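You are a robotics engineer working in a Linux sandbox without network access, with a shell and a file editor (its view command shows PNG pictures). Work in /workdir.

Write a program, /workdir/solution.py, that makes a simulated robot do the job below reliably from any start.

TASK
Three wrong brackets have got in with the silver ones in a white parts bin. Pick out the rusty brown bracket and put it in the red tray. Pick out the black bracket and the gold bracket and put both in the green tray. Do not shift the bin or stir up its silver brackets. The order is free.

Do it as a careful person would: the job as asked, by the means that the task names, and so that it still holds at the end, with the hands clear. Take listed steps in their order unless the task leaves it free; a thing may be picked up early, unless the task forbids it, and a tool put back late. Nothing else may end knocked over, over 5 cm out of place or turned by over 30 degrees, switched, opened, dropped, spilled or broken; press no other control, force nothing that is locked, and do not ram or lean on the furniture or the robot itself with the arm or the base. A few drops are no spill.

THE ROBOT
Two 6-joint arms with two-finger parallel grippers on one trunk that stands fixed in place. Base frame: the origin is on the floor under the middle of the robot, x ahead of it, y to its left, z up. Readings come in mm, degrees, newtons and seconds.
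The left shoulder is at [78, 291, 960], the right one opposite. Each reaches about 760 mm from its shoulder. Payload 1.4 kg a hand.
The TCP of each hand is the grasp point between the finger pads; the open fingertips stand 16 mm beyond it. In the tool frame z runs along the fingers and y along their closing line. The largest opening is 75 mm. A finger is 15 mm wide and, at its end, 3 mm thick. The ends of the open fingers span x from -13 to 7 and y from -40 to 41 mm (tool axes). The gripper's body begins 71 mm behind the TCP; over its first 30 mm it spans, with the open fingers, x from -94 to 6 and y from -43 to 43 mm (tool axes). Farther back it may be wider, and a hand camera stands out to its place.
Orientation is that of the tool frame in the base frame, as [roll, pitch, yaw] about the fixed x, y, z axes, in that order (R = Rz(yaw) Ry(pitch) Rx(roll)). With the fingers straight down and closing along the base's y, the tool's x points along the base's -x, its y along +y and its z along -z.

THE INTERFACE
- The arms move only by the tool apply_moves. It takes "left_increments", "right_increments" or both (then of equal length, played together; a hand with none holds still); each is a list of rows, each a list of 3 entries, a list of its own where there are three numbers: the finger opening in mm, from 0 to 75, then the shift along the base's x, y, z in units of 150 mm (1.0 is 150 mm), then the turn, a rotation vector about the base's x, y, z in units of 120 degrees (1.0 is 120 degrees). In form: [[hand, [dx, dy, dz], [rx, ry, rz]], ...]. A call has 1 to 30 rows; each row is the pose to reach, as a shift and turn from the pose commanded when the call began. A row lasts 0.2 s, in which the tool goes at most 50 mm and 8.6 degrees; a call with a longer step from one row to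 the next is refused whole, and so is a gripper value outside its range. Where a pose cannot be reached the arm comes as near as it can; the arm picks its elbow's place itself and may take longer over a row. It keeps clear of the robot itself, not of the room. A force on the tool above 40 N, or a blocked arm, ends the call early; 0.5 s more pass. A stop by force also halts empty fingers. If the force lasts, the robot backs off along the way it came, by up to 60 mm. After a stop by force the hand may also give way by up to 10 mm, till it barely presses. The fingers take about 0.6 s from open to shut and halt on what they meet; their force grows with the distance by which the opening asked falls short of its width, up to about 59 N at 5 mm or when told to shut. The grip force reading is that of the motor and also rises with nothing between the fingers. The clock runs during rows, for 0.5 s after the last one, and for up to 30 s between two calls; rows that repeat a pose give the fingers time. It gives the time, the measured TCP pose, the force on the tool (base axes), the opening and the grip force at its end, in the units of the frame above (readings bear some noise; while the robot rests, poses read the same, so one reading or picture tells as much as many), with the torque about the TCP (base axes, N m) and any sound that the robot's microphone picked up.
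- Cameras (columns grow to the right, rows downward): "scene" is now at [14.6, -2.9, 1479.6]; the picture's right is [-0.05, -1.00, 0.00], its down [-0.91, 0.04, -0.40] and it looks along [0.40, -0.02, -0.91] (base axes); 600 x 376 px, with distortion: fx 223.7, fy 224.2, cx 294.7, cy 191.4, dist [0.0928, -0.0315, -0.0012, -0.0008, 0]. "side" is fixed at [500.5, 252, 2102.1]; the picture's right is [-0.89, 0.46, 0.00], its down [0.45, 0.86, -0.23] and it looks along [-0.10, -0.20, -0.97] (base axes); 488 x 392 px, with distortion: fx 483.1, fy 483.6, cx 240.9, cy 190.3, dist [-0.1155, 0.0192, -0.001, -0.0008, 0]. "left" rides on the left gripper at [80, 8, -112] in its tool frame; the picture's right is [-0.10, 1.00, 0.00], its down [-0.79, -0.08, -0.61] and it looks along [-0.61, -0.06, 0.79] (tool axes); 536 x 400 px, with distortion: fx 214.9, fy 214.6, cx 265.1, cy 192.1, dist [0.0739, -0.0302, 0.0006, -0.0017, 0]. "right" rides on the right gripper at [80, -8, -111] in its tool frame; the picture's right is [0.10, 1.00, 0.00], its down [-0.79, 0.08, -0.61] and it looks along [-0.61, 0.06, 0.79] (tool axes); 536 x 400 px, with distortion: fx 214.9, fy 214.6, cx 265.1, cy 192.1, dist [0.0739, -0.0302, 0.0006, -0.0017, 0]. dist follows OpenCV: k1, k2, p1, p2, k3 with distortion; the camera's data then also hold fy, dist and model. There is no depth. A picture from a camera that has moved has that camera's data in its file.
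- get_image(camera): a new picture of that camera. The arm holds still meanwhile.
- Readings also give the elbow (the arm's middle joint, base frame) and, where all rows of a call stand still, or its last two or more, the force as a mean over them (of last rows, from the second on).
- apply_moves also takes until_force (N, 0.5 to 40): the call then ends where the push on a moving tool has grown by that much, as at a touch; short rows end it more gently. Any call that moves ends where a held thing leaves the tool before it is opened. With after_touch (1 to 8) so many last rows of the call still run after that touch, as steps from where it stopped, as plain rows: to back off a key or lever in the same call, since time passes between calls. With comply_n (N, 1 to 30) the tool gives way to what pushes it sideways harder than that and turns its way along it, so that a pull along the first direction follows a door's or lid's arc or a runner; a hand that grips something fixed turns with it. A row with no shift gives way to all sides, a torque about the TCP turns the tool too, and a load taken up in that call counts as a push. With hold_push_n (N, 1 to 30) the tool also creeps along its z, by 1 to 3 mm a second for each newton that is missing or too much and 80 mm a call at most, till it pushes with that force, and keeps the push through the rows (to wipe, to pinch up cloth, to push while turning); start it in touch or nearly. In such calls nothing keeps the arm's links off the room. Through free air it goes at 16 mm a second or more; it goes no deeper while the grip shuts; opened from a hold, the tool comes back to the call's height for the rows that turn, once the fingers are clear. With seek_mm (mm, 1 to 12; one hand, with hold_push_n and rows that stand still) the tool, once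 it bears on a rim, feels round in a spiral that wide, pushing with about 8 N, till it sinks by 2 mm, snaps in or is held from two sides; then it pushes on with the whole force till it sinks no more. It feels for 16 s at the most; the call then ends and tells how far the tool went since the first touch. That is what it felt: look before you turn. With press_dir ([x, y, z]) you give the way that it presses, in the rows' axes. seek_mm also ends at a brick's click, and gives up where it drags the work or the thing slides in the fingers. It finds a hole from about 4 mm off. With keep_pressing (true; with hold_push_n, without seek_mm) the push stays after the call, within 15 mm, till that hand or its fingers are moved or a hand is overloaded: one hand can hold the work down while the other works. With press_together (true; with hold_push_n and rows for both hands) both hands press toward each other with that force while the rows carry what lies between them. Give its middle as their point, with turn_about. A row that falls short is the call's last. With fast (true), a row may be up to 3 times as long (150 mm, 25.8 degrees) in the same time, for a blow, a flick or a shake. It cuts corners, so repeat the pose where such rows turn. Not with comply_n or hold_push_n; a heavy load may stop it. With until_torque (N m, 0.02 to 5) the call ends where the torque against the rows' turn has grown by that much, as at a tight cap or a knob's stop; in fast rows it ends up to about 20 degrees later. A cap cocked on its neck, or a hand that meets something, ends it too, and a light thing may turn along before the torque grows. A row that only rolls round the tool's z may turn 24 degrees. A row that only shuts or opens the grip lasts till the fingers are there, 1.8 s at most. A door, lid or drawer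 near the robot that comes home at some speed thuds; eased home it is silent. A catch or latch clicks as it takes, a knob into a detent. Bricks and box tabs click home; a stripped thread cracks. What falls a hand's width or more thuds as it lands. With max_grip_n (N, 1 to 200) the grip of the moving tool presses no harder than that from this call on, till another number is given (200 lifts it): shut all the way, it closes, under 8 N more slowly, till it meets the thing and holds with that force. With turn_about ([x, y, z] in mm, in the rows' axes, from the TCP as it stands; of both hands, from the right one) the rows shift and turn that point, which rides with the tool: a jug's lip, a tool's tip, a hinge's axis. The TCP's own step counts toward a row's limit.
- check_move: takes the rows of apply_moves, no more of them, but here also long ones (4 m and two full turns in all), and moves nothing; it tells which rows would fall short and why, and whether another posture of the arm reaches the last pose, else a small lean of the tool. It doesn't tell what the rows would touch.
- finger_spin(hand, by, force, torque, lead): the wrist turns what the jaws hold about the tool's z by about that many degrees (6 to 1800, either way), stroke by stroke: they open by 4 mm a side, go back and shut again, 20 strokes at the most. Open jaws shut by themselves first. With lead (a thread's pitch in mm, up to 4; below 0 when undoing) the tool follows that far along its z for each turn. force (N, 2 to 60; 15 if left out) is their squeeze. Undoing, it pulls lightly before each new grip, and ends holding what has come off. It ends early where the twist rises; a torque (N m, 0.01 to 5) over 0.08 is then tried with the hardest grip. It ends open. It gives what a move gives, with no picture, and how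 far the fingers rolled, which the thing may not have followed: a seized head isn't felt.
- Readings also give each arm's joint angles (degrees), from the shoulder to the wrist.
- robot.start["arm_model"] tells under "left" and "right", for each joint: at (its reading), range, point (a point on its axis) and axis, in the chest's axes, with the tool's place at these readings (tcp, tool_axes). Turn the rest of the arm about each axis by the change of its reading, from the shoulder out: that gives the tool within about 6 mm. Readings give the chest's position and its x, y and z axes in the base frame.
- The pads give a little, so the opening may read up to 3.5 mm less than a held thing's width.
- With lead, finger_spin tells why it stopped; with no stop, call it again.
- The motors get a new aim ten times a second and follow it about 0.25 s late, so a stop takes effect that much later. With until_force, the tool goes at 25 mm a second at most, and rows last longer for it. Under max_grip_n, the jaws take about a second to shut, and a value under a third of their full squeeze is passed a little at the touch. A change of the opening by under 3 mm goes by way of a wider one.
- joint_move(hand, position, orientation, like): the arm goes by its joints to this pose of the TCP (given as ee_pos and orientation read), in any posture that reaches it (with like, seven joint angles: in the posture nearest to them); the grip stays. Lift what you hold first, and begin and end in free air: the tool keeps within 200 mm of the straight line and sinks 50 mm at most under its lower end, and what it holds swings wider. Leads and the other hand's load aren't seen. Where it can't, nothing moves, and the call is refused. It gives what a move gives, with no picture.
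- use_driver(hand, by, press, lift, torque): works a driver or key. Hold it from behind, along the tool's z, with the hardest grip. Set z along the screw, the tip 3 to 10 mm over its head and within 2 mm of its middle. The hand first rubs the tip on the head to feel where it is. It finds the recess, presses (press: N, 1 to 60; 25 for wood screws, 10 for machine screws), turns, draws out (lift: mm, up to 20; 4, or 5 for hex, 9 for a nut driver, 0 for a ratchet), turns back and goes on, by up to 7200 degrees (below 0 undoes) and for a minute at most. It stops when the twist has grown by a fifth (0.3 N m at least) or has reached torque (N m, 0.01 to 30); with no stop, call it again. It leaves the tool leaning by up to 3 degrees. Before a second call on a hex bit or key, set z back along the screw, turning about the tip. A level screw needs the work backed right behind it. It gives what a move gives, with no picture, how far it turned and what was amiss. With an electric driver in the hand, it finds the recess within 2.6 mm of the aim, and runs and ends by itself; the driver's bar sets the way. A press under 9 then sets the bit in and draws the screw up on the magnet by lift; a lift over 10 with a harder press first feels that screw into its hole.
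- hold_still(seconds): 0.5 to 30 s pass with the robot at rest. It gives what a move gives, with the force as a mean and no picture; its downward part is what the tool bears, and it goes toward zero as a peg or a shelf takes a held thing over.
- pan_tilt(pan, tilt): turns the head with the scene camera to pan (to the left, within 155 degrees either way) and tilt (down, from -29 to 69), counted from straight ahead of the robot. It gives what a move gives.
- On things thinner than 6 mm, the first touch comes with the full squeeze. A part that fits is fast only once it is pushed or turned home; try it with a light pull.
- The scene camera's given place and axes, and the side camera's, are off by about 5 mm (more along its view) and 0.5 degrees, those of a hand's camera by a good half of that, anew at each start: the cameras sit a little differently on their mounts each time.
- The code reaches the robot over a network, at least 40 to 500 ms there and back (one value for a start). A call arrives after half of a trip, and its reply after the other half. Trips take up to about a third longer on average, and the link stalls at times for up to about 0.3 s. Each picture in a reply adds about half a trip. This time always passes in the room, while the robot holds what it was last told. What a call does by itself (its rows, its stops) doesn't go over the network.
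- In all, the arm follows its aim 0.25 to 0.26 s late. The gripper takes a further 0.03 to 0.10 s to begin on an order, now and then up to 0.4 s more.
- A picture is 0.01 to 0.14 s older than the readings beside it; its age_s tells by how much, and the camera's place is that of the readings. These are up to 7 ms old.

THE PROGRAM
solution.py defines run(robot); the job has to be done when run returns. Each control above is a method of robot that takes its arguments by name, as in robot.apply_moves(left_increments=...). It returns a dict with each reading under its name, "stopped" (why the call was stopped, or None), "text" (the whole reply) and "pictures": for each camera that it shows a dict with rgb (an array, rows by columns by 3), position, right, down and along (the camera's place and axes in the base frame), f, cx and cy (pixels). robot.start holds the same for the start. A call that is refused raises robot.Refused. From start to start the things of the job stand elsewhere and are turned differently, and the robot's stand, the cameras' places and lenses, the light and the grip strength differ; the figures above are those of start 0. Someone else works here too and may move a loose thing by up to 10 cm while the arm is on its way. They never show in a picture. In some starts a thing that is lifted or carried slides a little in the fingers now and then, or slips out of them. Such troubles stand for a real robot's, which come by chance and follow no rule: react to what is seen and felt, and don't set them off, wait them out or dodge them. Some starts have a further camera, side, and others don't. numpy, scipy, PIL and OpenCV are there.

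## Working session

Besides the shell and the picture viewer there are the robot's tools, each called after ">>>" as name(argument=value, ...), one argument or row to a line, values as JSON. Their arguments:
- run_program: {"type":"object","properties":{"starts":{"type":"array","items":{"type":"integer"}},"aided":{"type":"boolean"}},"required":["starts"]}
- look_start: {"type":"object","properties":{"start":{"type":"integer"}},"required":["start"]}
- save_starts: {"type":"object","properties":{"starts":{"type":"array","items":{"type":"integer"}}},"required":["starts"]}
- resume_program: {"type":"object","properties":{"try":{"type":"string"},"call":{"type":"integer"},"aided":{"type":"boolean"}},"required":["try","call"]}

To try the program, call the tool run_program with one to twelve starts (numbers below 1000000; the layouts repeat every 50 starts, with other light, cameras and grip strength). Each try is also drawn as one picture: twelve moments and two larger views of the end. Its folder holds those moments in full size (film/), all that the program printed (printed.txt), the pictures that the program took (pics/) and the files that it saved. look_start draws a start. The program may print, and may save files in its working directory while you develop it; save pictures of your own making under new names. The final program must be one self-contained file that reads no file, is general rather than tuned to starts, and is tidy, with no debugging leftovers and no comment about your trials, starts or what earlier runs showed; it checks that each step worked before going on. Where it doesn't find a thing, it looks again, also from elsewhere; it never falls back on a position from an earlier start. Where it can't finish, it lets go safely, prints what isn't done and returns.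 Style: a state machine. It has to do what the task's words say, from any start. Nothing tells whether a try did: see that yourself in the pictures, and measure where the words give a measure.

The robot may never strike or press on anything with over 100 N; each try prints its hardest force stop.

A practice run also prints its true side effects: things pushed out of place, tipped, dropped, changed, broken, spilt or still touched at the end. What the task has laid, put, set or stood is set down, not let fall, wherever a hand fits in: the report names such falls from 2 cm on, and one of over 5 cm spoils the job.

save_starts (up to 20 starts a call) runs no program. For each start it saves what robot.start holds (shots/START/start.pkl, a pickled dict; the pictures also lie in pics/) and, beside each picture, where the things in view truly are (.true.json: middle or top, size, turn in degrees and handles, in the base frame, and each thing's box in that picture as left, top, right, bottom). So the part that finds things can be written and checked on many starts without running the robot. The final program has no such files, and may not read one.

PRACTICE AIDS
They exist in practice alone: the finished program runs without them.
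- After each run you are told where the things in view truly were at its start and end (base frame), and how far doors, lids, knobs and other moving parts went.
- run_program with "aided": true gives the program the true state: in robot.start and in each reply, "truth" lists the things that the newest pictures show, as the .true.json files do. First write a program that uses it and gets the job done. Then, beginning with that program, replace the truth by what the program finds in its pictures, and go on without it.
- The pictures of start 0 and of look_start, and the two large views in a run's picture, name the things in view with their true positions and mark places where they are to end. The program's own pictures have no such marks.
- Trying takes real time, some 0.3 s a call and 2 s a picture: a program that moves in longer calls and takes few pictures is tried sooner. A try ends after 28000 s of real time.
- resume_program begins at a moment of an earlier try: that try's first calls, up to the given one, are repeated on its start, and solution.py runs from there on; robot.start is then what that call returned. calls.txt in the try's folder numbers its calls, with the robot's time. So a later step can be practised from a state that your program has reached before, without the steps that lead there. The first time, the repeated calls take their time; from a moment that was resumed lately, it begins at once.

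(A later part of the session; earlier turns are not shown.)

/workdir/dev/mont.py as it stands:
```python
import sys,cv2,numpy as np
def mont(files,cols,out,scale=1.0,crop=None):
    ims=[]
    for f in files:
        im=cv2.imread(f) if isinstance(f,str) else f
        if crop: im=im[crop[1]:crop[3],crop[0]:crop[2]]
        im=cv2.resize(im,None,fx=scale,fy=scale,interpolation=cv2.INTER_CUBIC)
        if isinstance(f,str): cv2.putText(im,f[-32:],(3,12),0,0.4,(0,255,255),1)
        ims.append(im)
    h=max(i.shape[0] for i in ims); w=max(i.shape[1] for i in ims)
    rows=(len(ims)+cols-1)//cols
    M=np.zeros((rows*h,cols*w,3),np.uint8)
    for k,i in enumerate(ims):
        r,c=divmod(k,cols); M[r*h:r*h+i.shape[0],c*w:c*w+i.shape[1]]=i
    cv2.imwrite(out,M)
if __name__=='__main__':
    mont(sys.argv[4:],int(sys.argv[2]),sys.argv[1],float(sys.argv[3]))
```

View /workdir/view/a.png

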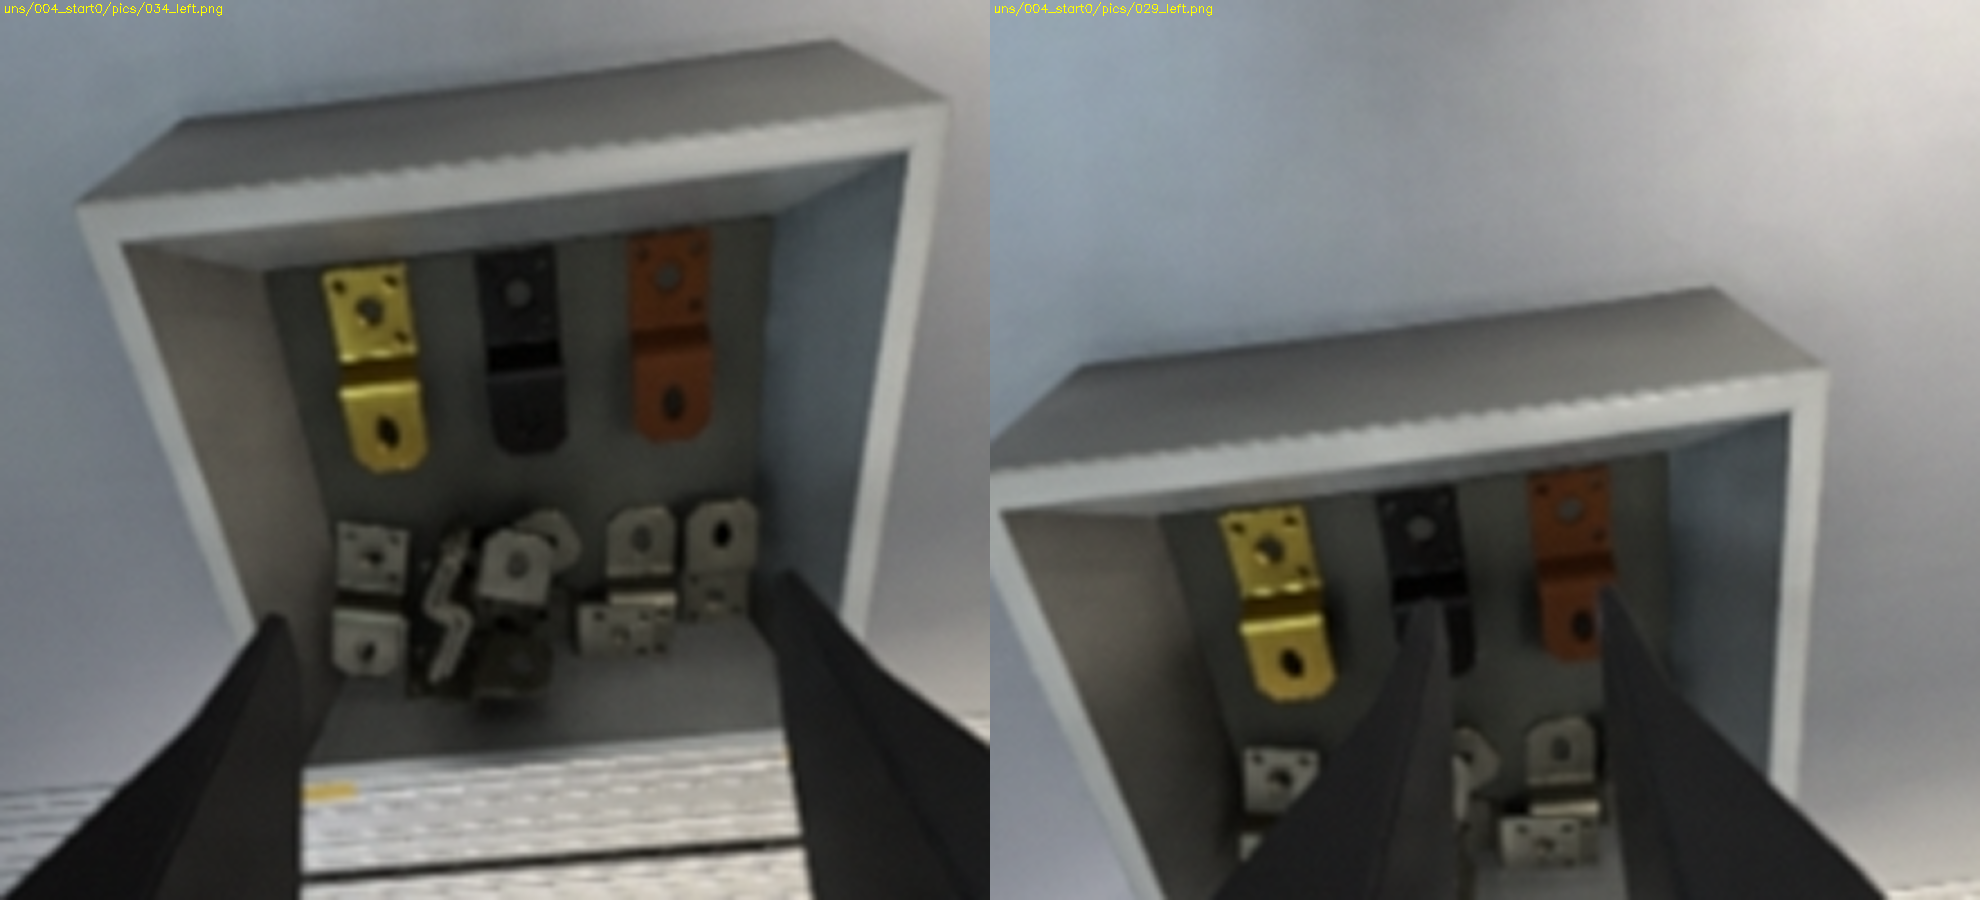

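```bash
cd /workdir; python3 -c "
import pickle,numpy as np
from scipy.spatial.transform import Rotation as Rot
np.set_printoptions(precision=2,suppress=True,linewidth=200)
for n in list(range(0,12))+[28,39,50,51]:
    s=pickle.load(open(f'shots/{n}/start.pkl','rb'))
    for h in ('left','right'):
        p=s['pictures'][h]; R=Rot.from_euler('xyz',s[h+'_orientation'],degrees=True).as_matrix()
        print(n,h,R.T@(p['position']-s[h+'_ee_pos']),R.T@p['along'],R.T@p['right'],p['f'],p['cx'],p['cy'],p['dist'],p['rgb'].shape,s[h+'_grip_width'],s[h+'_ee_pos'],s[h+'_orientation'])
    p=s['pictures']['scene']; print('   ',p['position'],p['f'],p['cx'],p['cy'],p['rgb'].shape)
"; python3 dev/mont.py view/a.png 5 0.72 shots/{1,2,3,4,5,6,7,8,9,10,11,12,13,14,15,16,17,18,28,39}/pics/000_left.png
```

```text
0 left [  79.74    7.26 -111.5 ] [-0.61 -0.06  0.79] [-0.1  1.  -0. ] 214.9 265.1 192.1 [ 0.07 -0.03  0.   -0.    0.  ] (400, 536, 3) 74.7 [293.7, 160.9, 1023.9] [180.0, 0.5, 179.9]
0 right [  80.12   -8.55 -111.3 ] [-0.61  0.06  0.79] [ 0.1  1.  -0. ] 214.9 265.1 192.1 [ 0.07 -0.03  0.   -0.    0.  ] (400, 536, 3) 75.1 [259.8, -79.5, 999.6] [179.5, -0.2, -179.8]
    [  14.6   -2.9 1479.6] 223.7 294.7 191.4 (376, 600, 3)
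1 left [  80.45    8.01 -111.86] [-0.61 -0.06  0.79] [-0.1  1.  -0. ] 214.9 265.1 192.1 [ 0.07 -0.03  0.   -0.    0.  ] (400, 536, 3) 74.9 [292.4, 160.6, 1000.9] [-179.0, 0.5, 179.9]
1 right [  80.4    -7.27 -110.55] [-0.61  0.06  0.79] [0.1 1.  0. ] 214.9 265.1 192.1 [ 0.07 -0.03  0.   -0.    0.  ] (400, 536, 3) 74.9 [264.9, -60.9, 1021.7] [179.8, -0.2, -179.9]
    [  29.9   31.9 1504. ] 250.6 294.7 191.4 (376, 600, 3)
2 left [  79.66    7.87 -111.6 ] [-0.61 -0.06  0.79] [-0.1  1.  -0. ] 214.9 265.1 192.1 [ 0.07 -0.03  0.   -0.    0.  ] (400, 536, 3) 74.9 [258.9, 85.8, 1001.7] [-179.1, 0.4, 179.8]
2 right [  79.42   -7.74 -110.87] [-0.61  0.06  0.79] [ 0.1  1.  -0. ] 214.9 265.1 192.1 [ 0.07 -0.03  0.   -0.    0.  ] (400, 536, 3) 75.2 [298.2, -146.8, 998.9] [179.7, -0.2, -179.8]
    [  30.8  -18.3 1499. ] 233.0 294.7 191.4 (376, 600, 3)
3 left [  79.32    7.5  -111.62] [-0.61 -0.06  0.79] [-0.1  1.   0. ] 214.9 265.1 192.1 [ 0.07 -0.03  0.   -0.    0.  ] (400, 536, 3) 74.8 [305.9, 250.8, 999.0] [180.0, 0.3, -180.0]
3 right [  79.84   -8.76 -110.52] [-0.61  0.06  0.79] [0.1 1.  0. ] 214.9 265.1 192.1 [ 0.07 -0.03  0.   -0.    0.  ] (400, 536, 3) 75.0 [264.9, -69.2, 999.3] [180.0, 0.3, -179.9]
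    [  30.8   17.7 1498.8] 265.0 294.7 191.4 (376, 600, 3)
4 left [  80.53    8.04 -111.48] [-0.61 -0.06  0.79] [-0.1  1.   0. ] 214.9 265.1 192.1 [ 0.07 -0.03  0.   -0.    0.  ] (400, 536, 3) 75.1 [297.2, 154.0, 999.4] [179.7, 0.3, 179.9]
4 right [  80.8    -7.75 -110.4 ] [-0.61  0.06  0.79] [ 0.1  1.  -0. ] 214.9 265.1 192.1 [ 0.07 -0.03  0.   -0.    0.  ] (400, 536, 3) 75.0 [262.8, -70.7, 1000.2] [179.3, 0.0, -180.0]
    [  29.7   -3.3 1494.6] 242.9 294.7 191.4 (376, 600, 3)
5 left [  80.13    8.24 -111.38] [-0.61 -0.06  0.79] [-0.1  1.   0. ] 214.9 265.1 192.1 [ 0.07 -0.03  0.   -0.    0.  ] (400, 536, 3) 74.9 [297.0, 154.3, 999.3] [179.7, 0.3, 179.9]
5 right [  80.3    -7.48 -111.12] [-0.61  0.06  0.79] [0.1 1.  0. ] 214.9 265.1 192.1 [ 0.07 -0.03  0.   -0.    0.  ] (400, 536, 3) 75.1 [253.6, -96.9, 1022.0] [179.7, -0.3, -179.9]
    [  18.8   12.6 1484.2] 233.6 294.7 191.4 (376, 600, 3)
6 left [  79.72    8.1  -111.79] [-0.61 -0.06  0.79] [-0.1  1.   0. ] 214.9 265.1 192.1 [ 0.07 -0.03  0.   -0.    0.  ] (400, 536, 3) 74.8 [283.6, 177.2, 998.8] [179.5, -0.1, 179.8]
6 right [  79.41   -7.6  -110.73] [-0.61  0.06  0.79] [0.1 1.  0. ] 214.9 265.1 192.1 [ 0.07 -0.03  0.   -0.    0.  ] (400, 536, 3) 75.2 [264.9, -62.3, 999.6] [179.5, -0.1, -179.9]
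    [  21.3   19.9 1488.3] 298.8 294.7 191.4 (376, 600, 3)
7 left [  79.74    7.21 -111.83] [-0.61 -0.06  0.79] [-0.1  1.   0. ] 214.9 265.1 192.1 [ 0.07 -0.03  0.   -0.    0.  ] (400, 536, 3) 74.9 [301.7, 139.0, 999.5] [-179.5, -0.1, 179.7]
7 right [  80.25   -8.41 -110.61] [-0.61  0.06  0.79] [0.1 1.  0. ] 214.9 265.1 192.1 [ 0.07 -0.03  0.   -0.    0.  ] (400, 536, 3) 75.0 [256.4, -95.8, 998.8] [-179.9, 0.3, -179.8]
    [  15.3    6.6 1480.4] 244.0 294.7 191.4 (376, 600, 3)
8 left [  80.63    8.05 -111.7 ] [-0.61 -0.06  0.79] [-0.1  1.  -0. ] 214.9 265.1 192.1 [ 0.07 -0.03  0.   -0.    0.  ] (400, 536, 3) 75.1 [286.6, 173.4, 999.3] [179.8, 0.3, 179.9]
8 right [  80.23   -6.96 -110.72] [-0.61  0.06  0.79] [ 0.1  1.  -0. ] 214.9 265.1 192.1 [ 0.07 -0.03  0.   -0.    0.  ] (400, 536, 3) 75.1 [261.1, -82.6, 999.6] [-180.0, 0.3, -179.9]
    [  36.1   15.3 1505.9] 233.7 294.7 191.4 (376, 600, 3)
9 left [  80.08    8.58 -111.55] [-0.61 -0.06  0.79] [-0.1  1.   0. ] 214.9 265.1 192.1 [ 0.07 -0.03  0.   -0.    0.  ] (400, 536, 3) 75.0 [296.0, 151.4, 1000.0] [-179.3, 0.1, 179.6]
9 right [  79.97   -7.25 -110.81] [-0.61  0.06  0.79] [ 0.1  1.  -0. ] 214.9 265.1 192.1 [ 0.07 -0.03  0.   -0.    0.  ] (400, 536, 3) 74.9 [262.2, -66.3, 999.8] [-179.8, -0.7, -179.9]
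    [  24.3   23.3 1492.6] 297.4 294.7 191.4 (376, 600, 3)
10 left [  79.2     7.87 -111.62] [-0.61 -0.06  0.79] [-0.1  1.   0. ] 214.9 265.1 192.1 [ 0.07 -0.03  0.   -0.    0.  ] (400, 536, 3) 75.1 [255.0, 95.7, 1027.1] [-179.8, -0.3, 179.9]
10 right [  79.44   -8.25 -110.74] [-0.61  0.06  0.79] [ 0.1  1.  -0. ] 214.9 265.1 192.1 [ 0.07 -0.03  0.   -0.    0.  ] (400, 536, 3) 74.8 [258.9, -89.4, 999.0] [-179.9, 0.4, -179.9]
    [  32.6  -18.9 1501.7] 242.8 294.7 191.4 (376, 600, 3)
11 left [  79.62    7.98 -111.54] [-0.61 -0.06  0.79] [-0.1  1.   0. ] 214.9 265.1 192.1 [ 0.07 -0.03  0.   -0.    0.  ] (400, 536, 3) 75.0 [288.9, 166.2, 999.3] [-179.7, 0.0, 179.9]
11 right [  79.23   -8.35 -110.76] [-0.61  0.06  0.79] [ 0.1  1.  -0. ] 214.9 265.1 192.1 [ 0.07 -0.03  0.   -0.    0.  ] (400, 536, 3) 74.9 [255.4, -94.1, 999.7] [179.6, 0.0, -179.8]
    [  30.7    8.  1496.5] 278.8 294.7 191.4 (376, 600, 3)
28 left [  80.      7.48 -111.39] [-0.61 -0.06  0.79] [-0.1  1.  -0. ] 214.9 265.1 192.1 [ 0.07 -0.03  0.   -0.    0.  ] (400, 536, 3) 74.9 [252.7, 300.5, 998.8] [-179.6, 0.1, 179.4]
28 right [  80.28   -8.26 -111.02] [-0.61  0.06  0.79] [0.1 1.  0. ] 214.9 265.1 192.1 [ 0.07 -0.03  0.   -0.    0.  ] (400, 536, 3) 75.0 [305.0, -300.4, 999.2] [179.6, -0.1, 179.9]
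    [  -5.9   40.8 1476.9] 251.1 294.7 191.4 (376, 600, 3)
39 left [  79.82    7.43 -111.38] [-0.61 -0.06  0.79] [-0.1  1.   0. ] 214.9 265.1 192.1 [ 0.07 -0.03  0.   -0.    0.  ] (400, 536, 3) 75.1 [305.7, 302.4, 998.7] [179.5, 0.1, 179.9]
39 right [  79.9    -8.58 -110.95] [-0.61  0.06  0.79] [ 0.1  1.  -0. ] 214.9 265.1 192.1 [ 0.07 -0.03  0.   -0.    0.  ] (400, 536, 3) 74.9 [243.4, -308.0, 998.6] [179.7, 0.0, -179.4]
    [   1.1  -47.1 1484.8] 225.4 294.7 191.4 (376, 600, 3)
50 left [  80.34    7.56 -111.81] [-0.61 -0.06  0.79] [-0.1  1.  -0. ] 214.9 265.1 192.1 [ 0.07 -0.03  0.   -0.    0.  ] (400, 536, 3) 75.1 [292.2, 163.5, 1020.5] [-180.0, 0.5, 179.9]
50 right [  80.53   -8.35 -110.74] [-0.61  0.06  0.79] [ 0.1  1.  -0. ] 214.9 265.1 192.1 [ 0.07 -0.03  0.   -0.    0.  ] (400, 536, 3) 74.8 [311.4, -116.8, 999.7] [179.5, -0.1, -179.8]
    [   8.3   17.8 1476.9] 285.1 294.7 191.4 (376, 600, 3)
51 left [  79.81    7.69 -111.75] [-0.61 -0.06  0.79] [-0.1  1.   0. ] 214.9 265.1 192.1 [ 0.07 -0.03  0.   -0.    0.  ] (400, 536, 3) 75.3 [288.1, 168.2, 997.7] [-179.4, -0.1, 179.9]
51 right [  79.7    -8.37 -110.95] [-0.61  0.06  0.79] [0.1 1.  0. ] 214.9 265.1 192.1 [ 0.07 -0.03  0.   -0.    0.  ] (400, 536, 3) 75.2 [263.2, -68.3, 999.3] [179.8, -0.2, -179.9]
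    [  23.4   14.1 1488.9] 301.2 294.7 191.4 (376, 600, 3)
```

View /workdir/view/a.png

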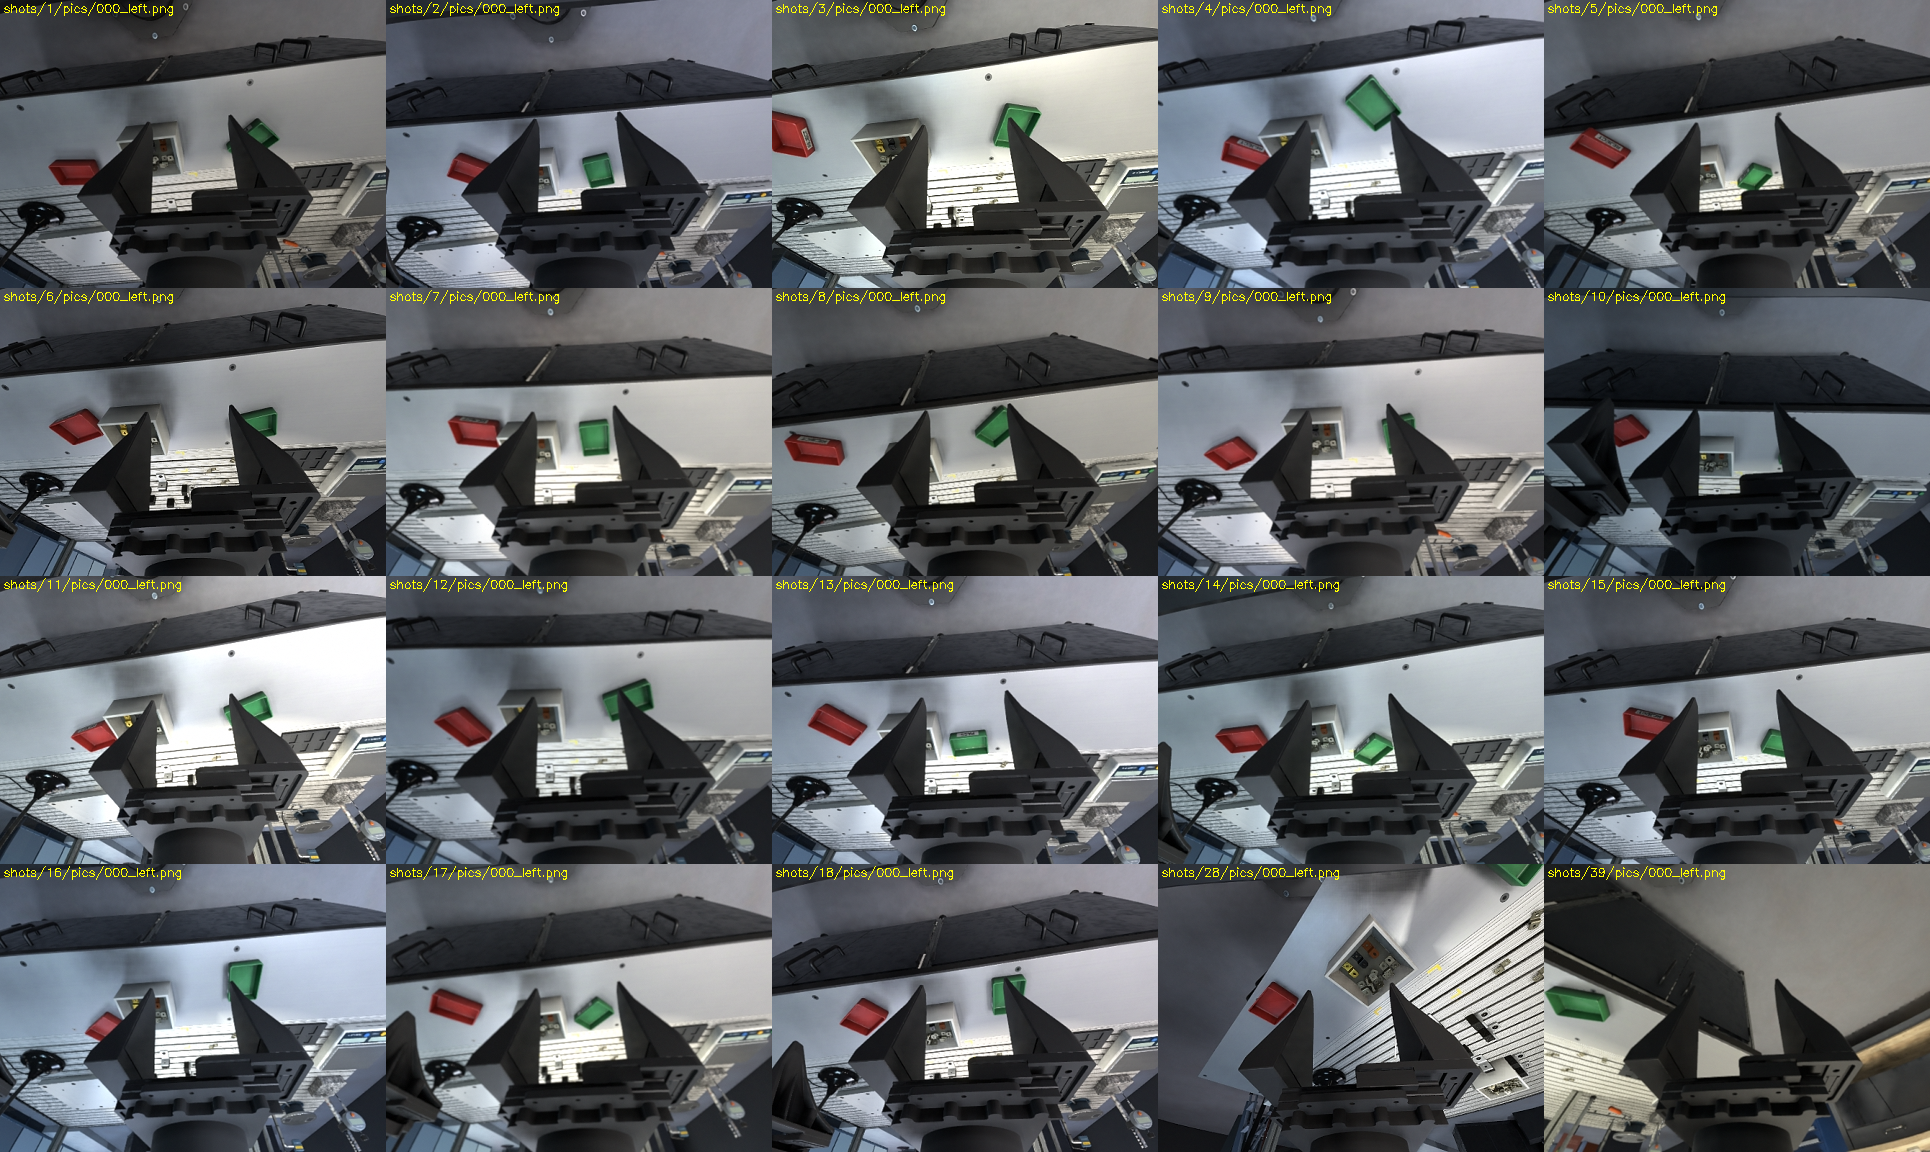

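```bash
cd /workdir; cat > dev/probe_head.py <<'E'
import numpy as np, pickle, time
from scipy.spatial.transform import Rotation as Rot
LOG=[]
def rot(r,h): return Rot.from_euler('xyz',r[h+'_orientation'],degrees=True)
DOWN=Rot.from_matrix(np.diag([-1.,1,-1]))
def ori(tilt,yaw=0,roll=0): return Rot.from_euler('z',yaw,degrees=True)*Rot.from_euler('y',-tilt,degrees=True)*Rot.from_euler('x',roll,degrees=True)*DOWN
class P:
    def __init__(s,robot):
        s.robot=robot; s.r=robot.start
        s.cmd={h:(np.array(s.r[h+'_ee_pos']),rot(s.r,h)) for h in ('left','right')}
        LOG.append(dict(tag='start',r=s.r,cmd=dict(s.cmd)))
    def go(s,h,p,R,g,step=30,hold=1,tag='go',**kw):
        p0,R0=s.cmd[h]; d=np.array(p,float)-p0; w=(R*R0.inv()).as_rotvec(degrees=True)
        n=int(max(1,np.ceil(np.linalg.norm(d)/step),np.ceil(np.linalg.norm(w)/6)))
        rows=[[g,(d*k/n/150).tolist(),(w*k/n/120).tolist()] for k in range(1,n+1)]
        rows+= [rows[-1]]*hold
        r=s.robot.apply_moves(**{h+'_increments':rows},**kw); s.r=r
        s.cmd[h]=(np.array(p,float),R)
        LOG.append(dict(tag=tag,h=h,r=r,cmd=dict(s.cmd)))
        print(tag,h,r['clock'],r['stopped'],np.round(p,1),np.round(np.array(r[h+'_ee_pos'])-p,1),np.round((rot(r,h)*R.inv()).as_rotvec(degrees=True),1),r[h+'_contact_force'],r[h+'_grip_width'],[k for k in r if 'reach' in k])
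        return r
    def pic(s,c,tag='pic'):
        r=s.robot.get_image(camera=c); LOG.append(dict(tag=tag,c=c,r=s.r,pic=r['pictures'][c],truth=r.get('truth'),cmd=dict(s.cmd))); return r
    def save(s): pickle.dump(LOG,open('log.pkl','wb'))
E
cat dev/probe_head.py > solution.py; cat >> solution.py <<'E'
def run(robot):
    s=P(robot)
    s.go('right',[280,-330,1020],ori(0),75)
    s.go('left',[330,120,980],ori(20),75)
    base=np.array([426,20,900.]); R=ori(20)
    s.go('left',base,R,40); s.pic('left')
    for ax in range(3):
        seq=list(range(3,19,3))+list(range(15,-19,-3))+list(range(-15,1,3))
        for k,v in enumerate(seq):
            p=base.copy(); p[ax]+=v
            s.go('left',p,R,40,tag='ax%d'%ax,hold=0)
            if k%3==2: s.pic('left')
    for i in range(2):
        r=robot.hold_still(seconds=3); print(r['left_ee_pos'],r['left_contact_force'])
    for p,R in (([400,20,900],ori(10)),([440,20,900],ori(30)),([470,20,920],ori(35)),([430,40,900],ori(15,-30)),([430,0,900],ori(20,30)),([440,20,940],ori(25,0,15)),([440,20,940],ori(25,0,-15)),([400,250,870],ori(10)),([400,250,900],ori(25,30))):
        s.go('left',p,R,75); s.pic('left')
    for g in (75,50,25,0):
        s.go('left',[380,120,900],ori(10),g,hold=3); s.pic('left')
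    s.save()
E
```

```text
(no output)
```

>>> run_program(
  starts=[0],
  aided=true,
)

```text
start 0: the program ran to its end; ended at 101 s after 128 calls; force stops 0; side effects: none; picture: runs/005_start0/film.png
truly, at the start (base frame, mm): black bracket middle [426.0, 20.0, 824.0], turned 0.0 degrees; pass tray middle [391.0, 257.0, 794.0], turned 125.0 degrees; yellow zinc bracket middle [426.0, -7.0, 824.0], turned 0.0 degrees; rusty bracket middle [426.0, 47.0, 824.0], turned 0.0 degrees; reject tray middle [428.0, -223.0, 794.0], turned 8.0 degrees; steel bracket middle [474.0, -19.0, 826.0], turned -13.0 degrees; steel bracket middle [473.0, -2.0, 829.0], turned 153.0 degrees; steel bracket middle [472.0, 1.0, 829.0], turned 153.0 degrees; steel bracket middle [474.0, 57.0, 824.0], turned -179.0 degrees; white parts bin middle [450.0, 20.0, 813.0], turned -90.0 degrees; steel bracket middle [475.0, 12.0, 827.0], turned 165.0 degrees; steel bracket middle [478.0, 41.0, 824.0], turned 177.0 degrees; steel bracket middle [492.0, 3.0, 831.0], turned 85.0 degrees; steel bracket middle [485.0, 26.0, 826.0], turned -93.0 degrees; steel bracket middle [621.0, 274.0, 784.0], turned -26.0 degrees; steel bracket middle [621.0, 340.0, 783.0], turned 8.0 degrees
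truly, at the end (base frame, mm): black bracket middle [426.0, 20.0, 824.0], turned 0.0 degrees; pass tray middle [391.0, 257.0, 794.0], turned 125.0 degrees; yellow zinc bracket middle [426.0, -7.0, 824.0], turned 0.0 degrees; rusty bracket middle [426.0, 47.0, 824.0], turned 0.0 degrees; reject tray middle [428.0, -223.0, 794.0], turned 8.0 degrees; steel bracket middle [474.0, 57.0, 824.0], turned -179.0 degrees; steel bracket middle [478.0, 41.0, 824.0], turned 177.0 degrees; white parts bin middle [450.0, 20.0, 813.0], turned -90.0 degrees; steel bracket middle [485.0, 26.0, 826.0], turned -93.0 degrees; steel bracket middle [467.0, 12.0, 824.0], turned 117.0 degrees; steel bracket middle [475.0, 12.0, 827.0], turned 165.0 degrees; steel bracket middle [472.0, 1.0, 829.0], turned 153.0 degrees; steel bracket middle [473.0, -2.0, 829.0], turned 153.0 degrees; steel bracket middle [492.0, 3.0, 831.0], turned 85.0 degrees; steel bracket middle [474.0, -19.0, 826.0], turned -13.0 degrees; steel bracket middle [477.0, -18.0, 824.0], turned -11.0 degrees
.5 0.2] [3.9, -3.3, 1.0] 39.8 []
ax2 left 57.4 None [426.  20. 900.] [-1.3 -1.3 -2.2] [0.4 0.4 0.2] [2.5, -4.3, 0.3] 39.8 []
ax2 left 58.3 None [426.  20. 897.] [-1.3 -1.1 -2.2] [0.3 0.4 0.2] [2.9, -3.7, 1.3] 39.8 []
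ax2 left 59.1 None [426.  20. 894.] [-1.1 -1.2 -1.8] [0.2 0.3 0.3] [2.6, -2.7, 0.7] 39.8 []
ax2 left 59.9 None [426.  20. 891.] [-0.6 -1.7 -0.7] [0.1 0.2 0.2] [2.2, -2.7, 1.0] 39.8 []
ax2 left 60.9 None [426.  20. 888.] [-1.1 -1.5  0. ] [0.2 0.2 0.3] [2.6, -2.4, 1.3] 39.8 []
ax2 left 61.6 None [426.  20. 885.] [-1.1 -1.  -0.4] [0.1 0.2 0.2] [3.4, -3.0, 1.6] 39.8 []
ax2 left 62.5 None [426.  20. 882.] [-0.5 -1.7  1.3] [ 0.  -0.   0.2] [2.0, -1.6, 1.2] 39.8 []
ax2 left 63.4 None [426.  20. 885.] [-0.8 -1.5 -1.6] [ 0.  -0.   0.2] [-1.2, -0.1, -1.1] 39.8 []
ax2 left 64.2 None [426.  20. 888.] [-1.9 -0.6 -3.8] [0.3 0.3 0.3] [-1.9, 0.7, -1.2] 39.8 []
ax2 left 65.0 None [426.  20. 891.] [-1.9 -0.4 -4.8] [0.4 0.4 0.2] [-3.8, 3.4, -2.5] 39.8 []
ax2 left 65.9 None [426.  20. 894.] [-1.9 -0.1 -5.5] [0.4 0.5 0.2] [-0.9, 1.3, -1.3] 39.8 []
ax2 left 66.8 None [426.  20. 897.] [-1.9  0.1 -6.1] [0.5 0.5 0.3] [-1.6, -0.1, -1.1] 39.8 []
ax2 left 67.5 None [426.  20. 900.] [-1.8 -0.3 -6.3] [0.5 0.6 0.2] [-3.1, 2.2, -2.2] 39.8 []
[424.4, 19.7, 894.1] [-0.4, -0.1, -1.7]
[424.3, 19.6, 894.4] [-0.3, -0.6, -1.6]
go left 76.1 None [400  20 900] [-0.9 -0.8  3.4] [-0.  -0.7 -0.6] [-5.4, 3.2, -0.9] 75.0 []
go left 77.8 None [440  20 900] [-0.2  0.9 -5.3] [0.3 1.  0.3] [2.6, -1.6, 0.4] 75.0 []
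go left 79.2 None [470  20 920] [-3.3 -1.2  0.4] [-0.2  0.5 -0.2] [-0.2, 1.3, 0.0] 75.0 []
go left 81.3 None [430  40 900] [-1.2 -0.2  2.9] [-0.3 -0.6  0.2] [-5.2, 2.4, 0.0] 75.0 []
go left 84.5 None [430   0 900] [0.3 0.5 2.9] [-0.5 -0.1 -0.2] [-5.5, 5.1, -1.2] 75.0 []
go left 86.4 None [440  20 940] [ 0.4 -0.4  1.7] [-0.5 -0.2  0.3] [6.4, -5.8, 2.7] 75.0 []
go left 88.5 None [440  20 940] [-0.8 -0.6 -4.7] [0.5 0.6 0.3] [4.8, -3.1, 0.6] 75.0 []
go left 91.3 None [400 250 870] [ 0.2 -0.5  0. ] [-0.2 -0.   0.2] [-0.7, -0.2, -0.4] 75.0 []
go left 93.4 None [400 250 900] [ 0.1  0.6 -2.3] [-0.1  0.7 -0.5] [2.9, 0.0, 0.3] 75.0 []
go left 96.0 None [380 120 900] [-0.2  1.7  2.4] [-0.2 -0.6  0.6] [-3.9, 1.5, -1.1] 75.0 []
go left 97.8 None [380 120 900] [-0.1  1.9  2.4] [-0.2 -0.6  0.6] [-3.9, 1.9, -1.3] 49.9 []
go left 99.5 None [380 120 900] [-0.1  1.4  2. ] [-0.2 -0.6  0.5] [-3.9, 2.8, -0.6] 25.2 []
go left 101.2 None [380 120 900] [0.1 1.6 2. ] [-0.2 -0.6  0.4] [-3.8, 2.0, 0.2] 0.0 []
```

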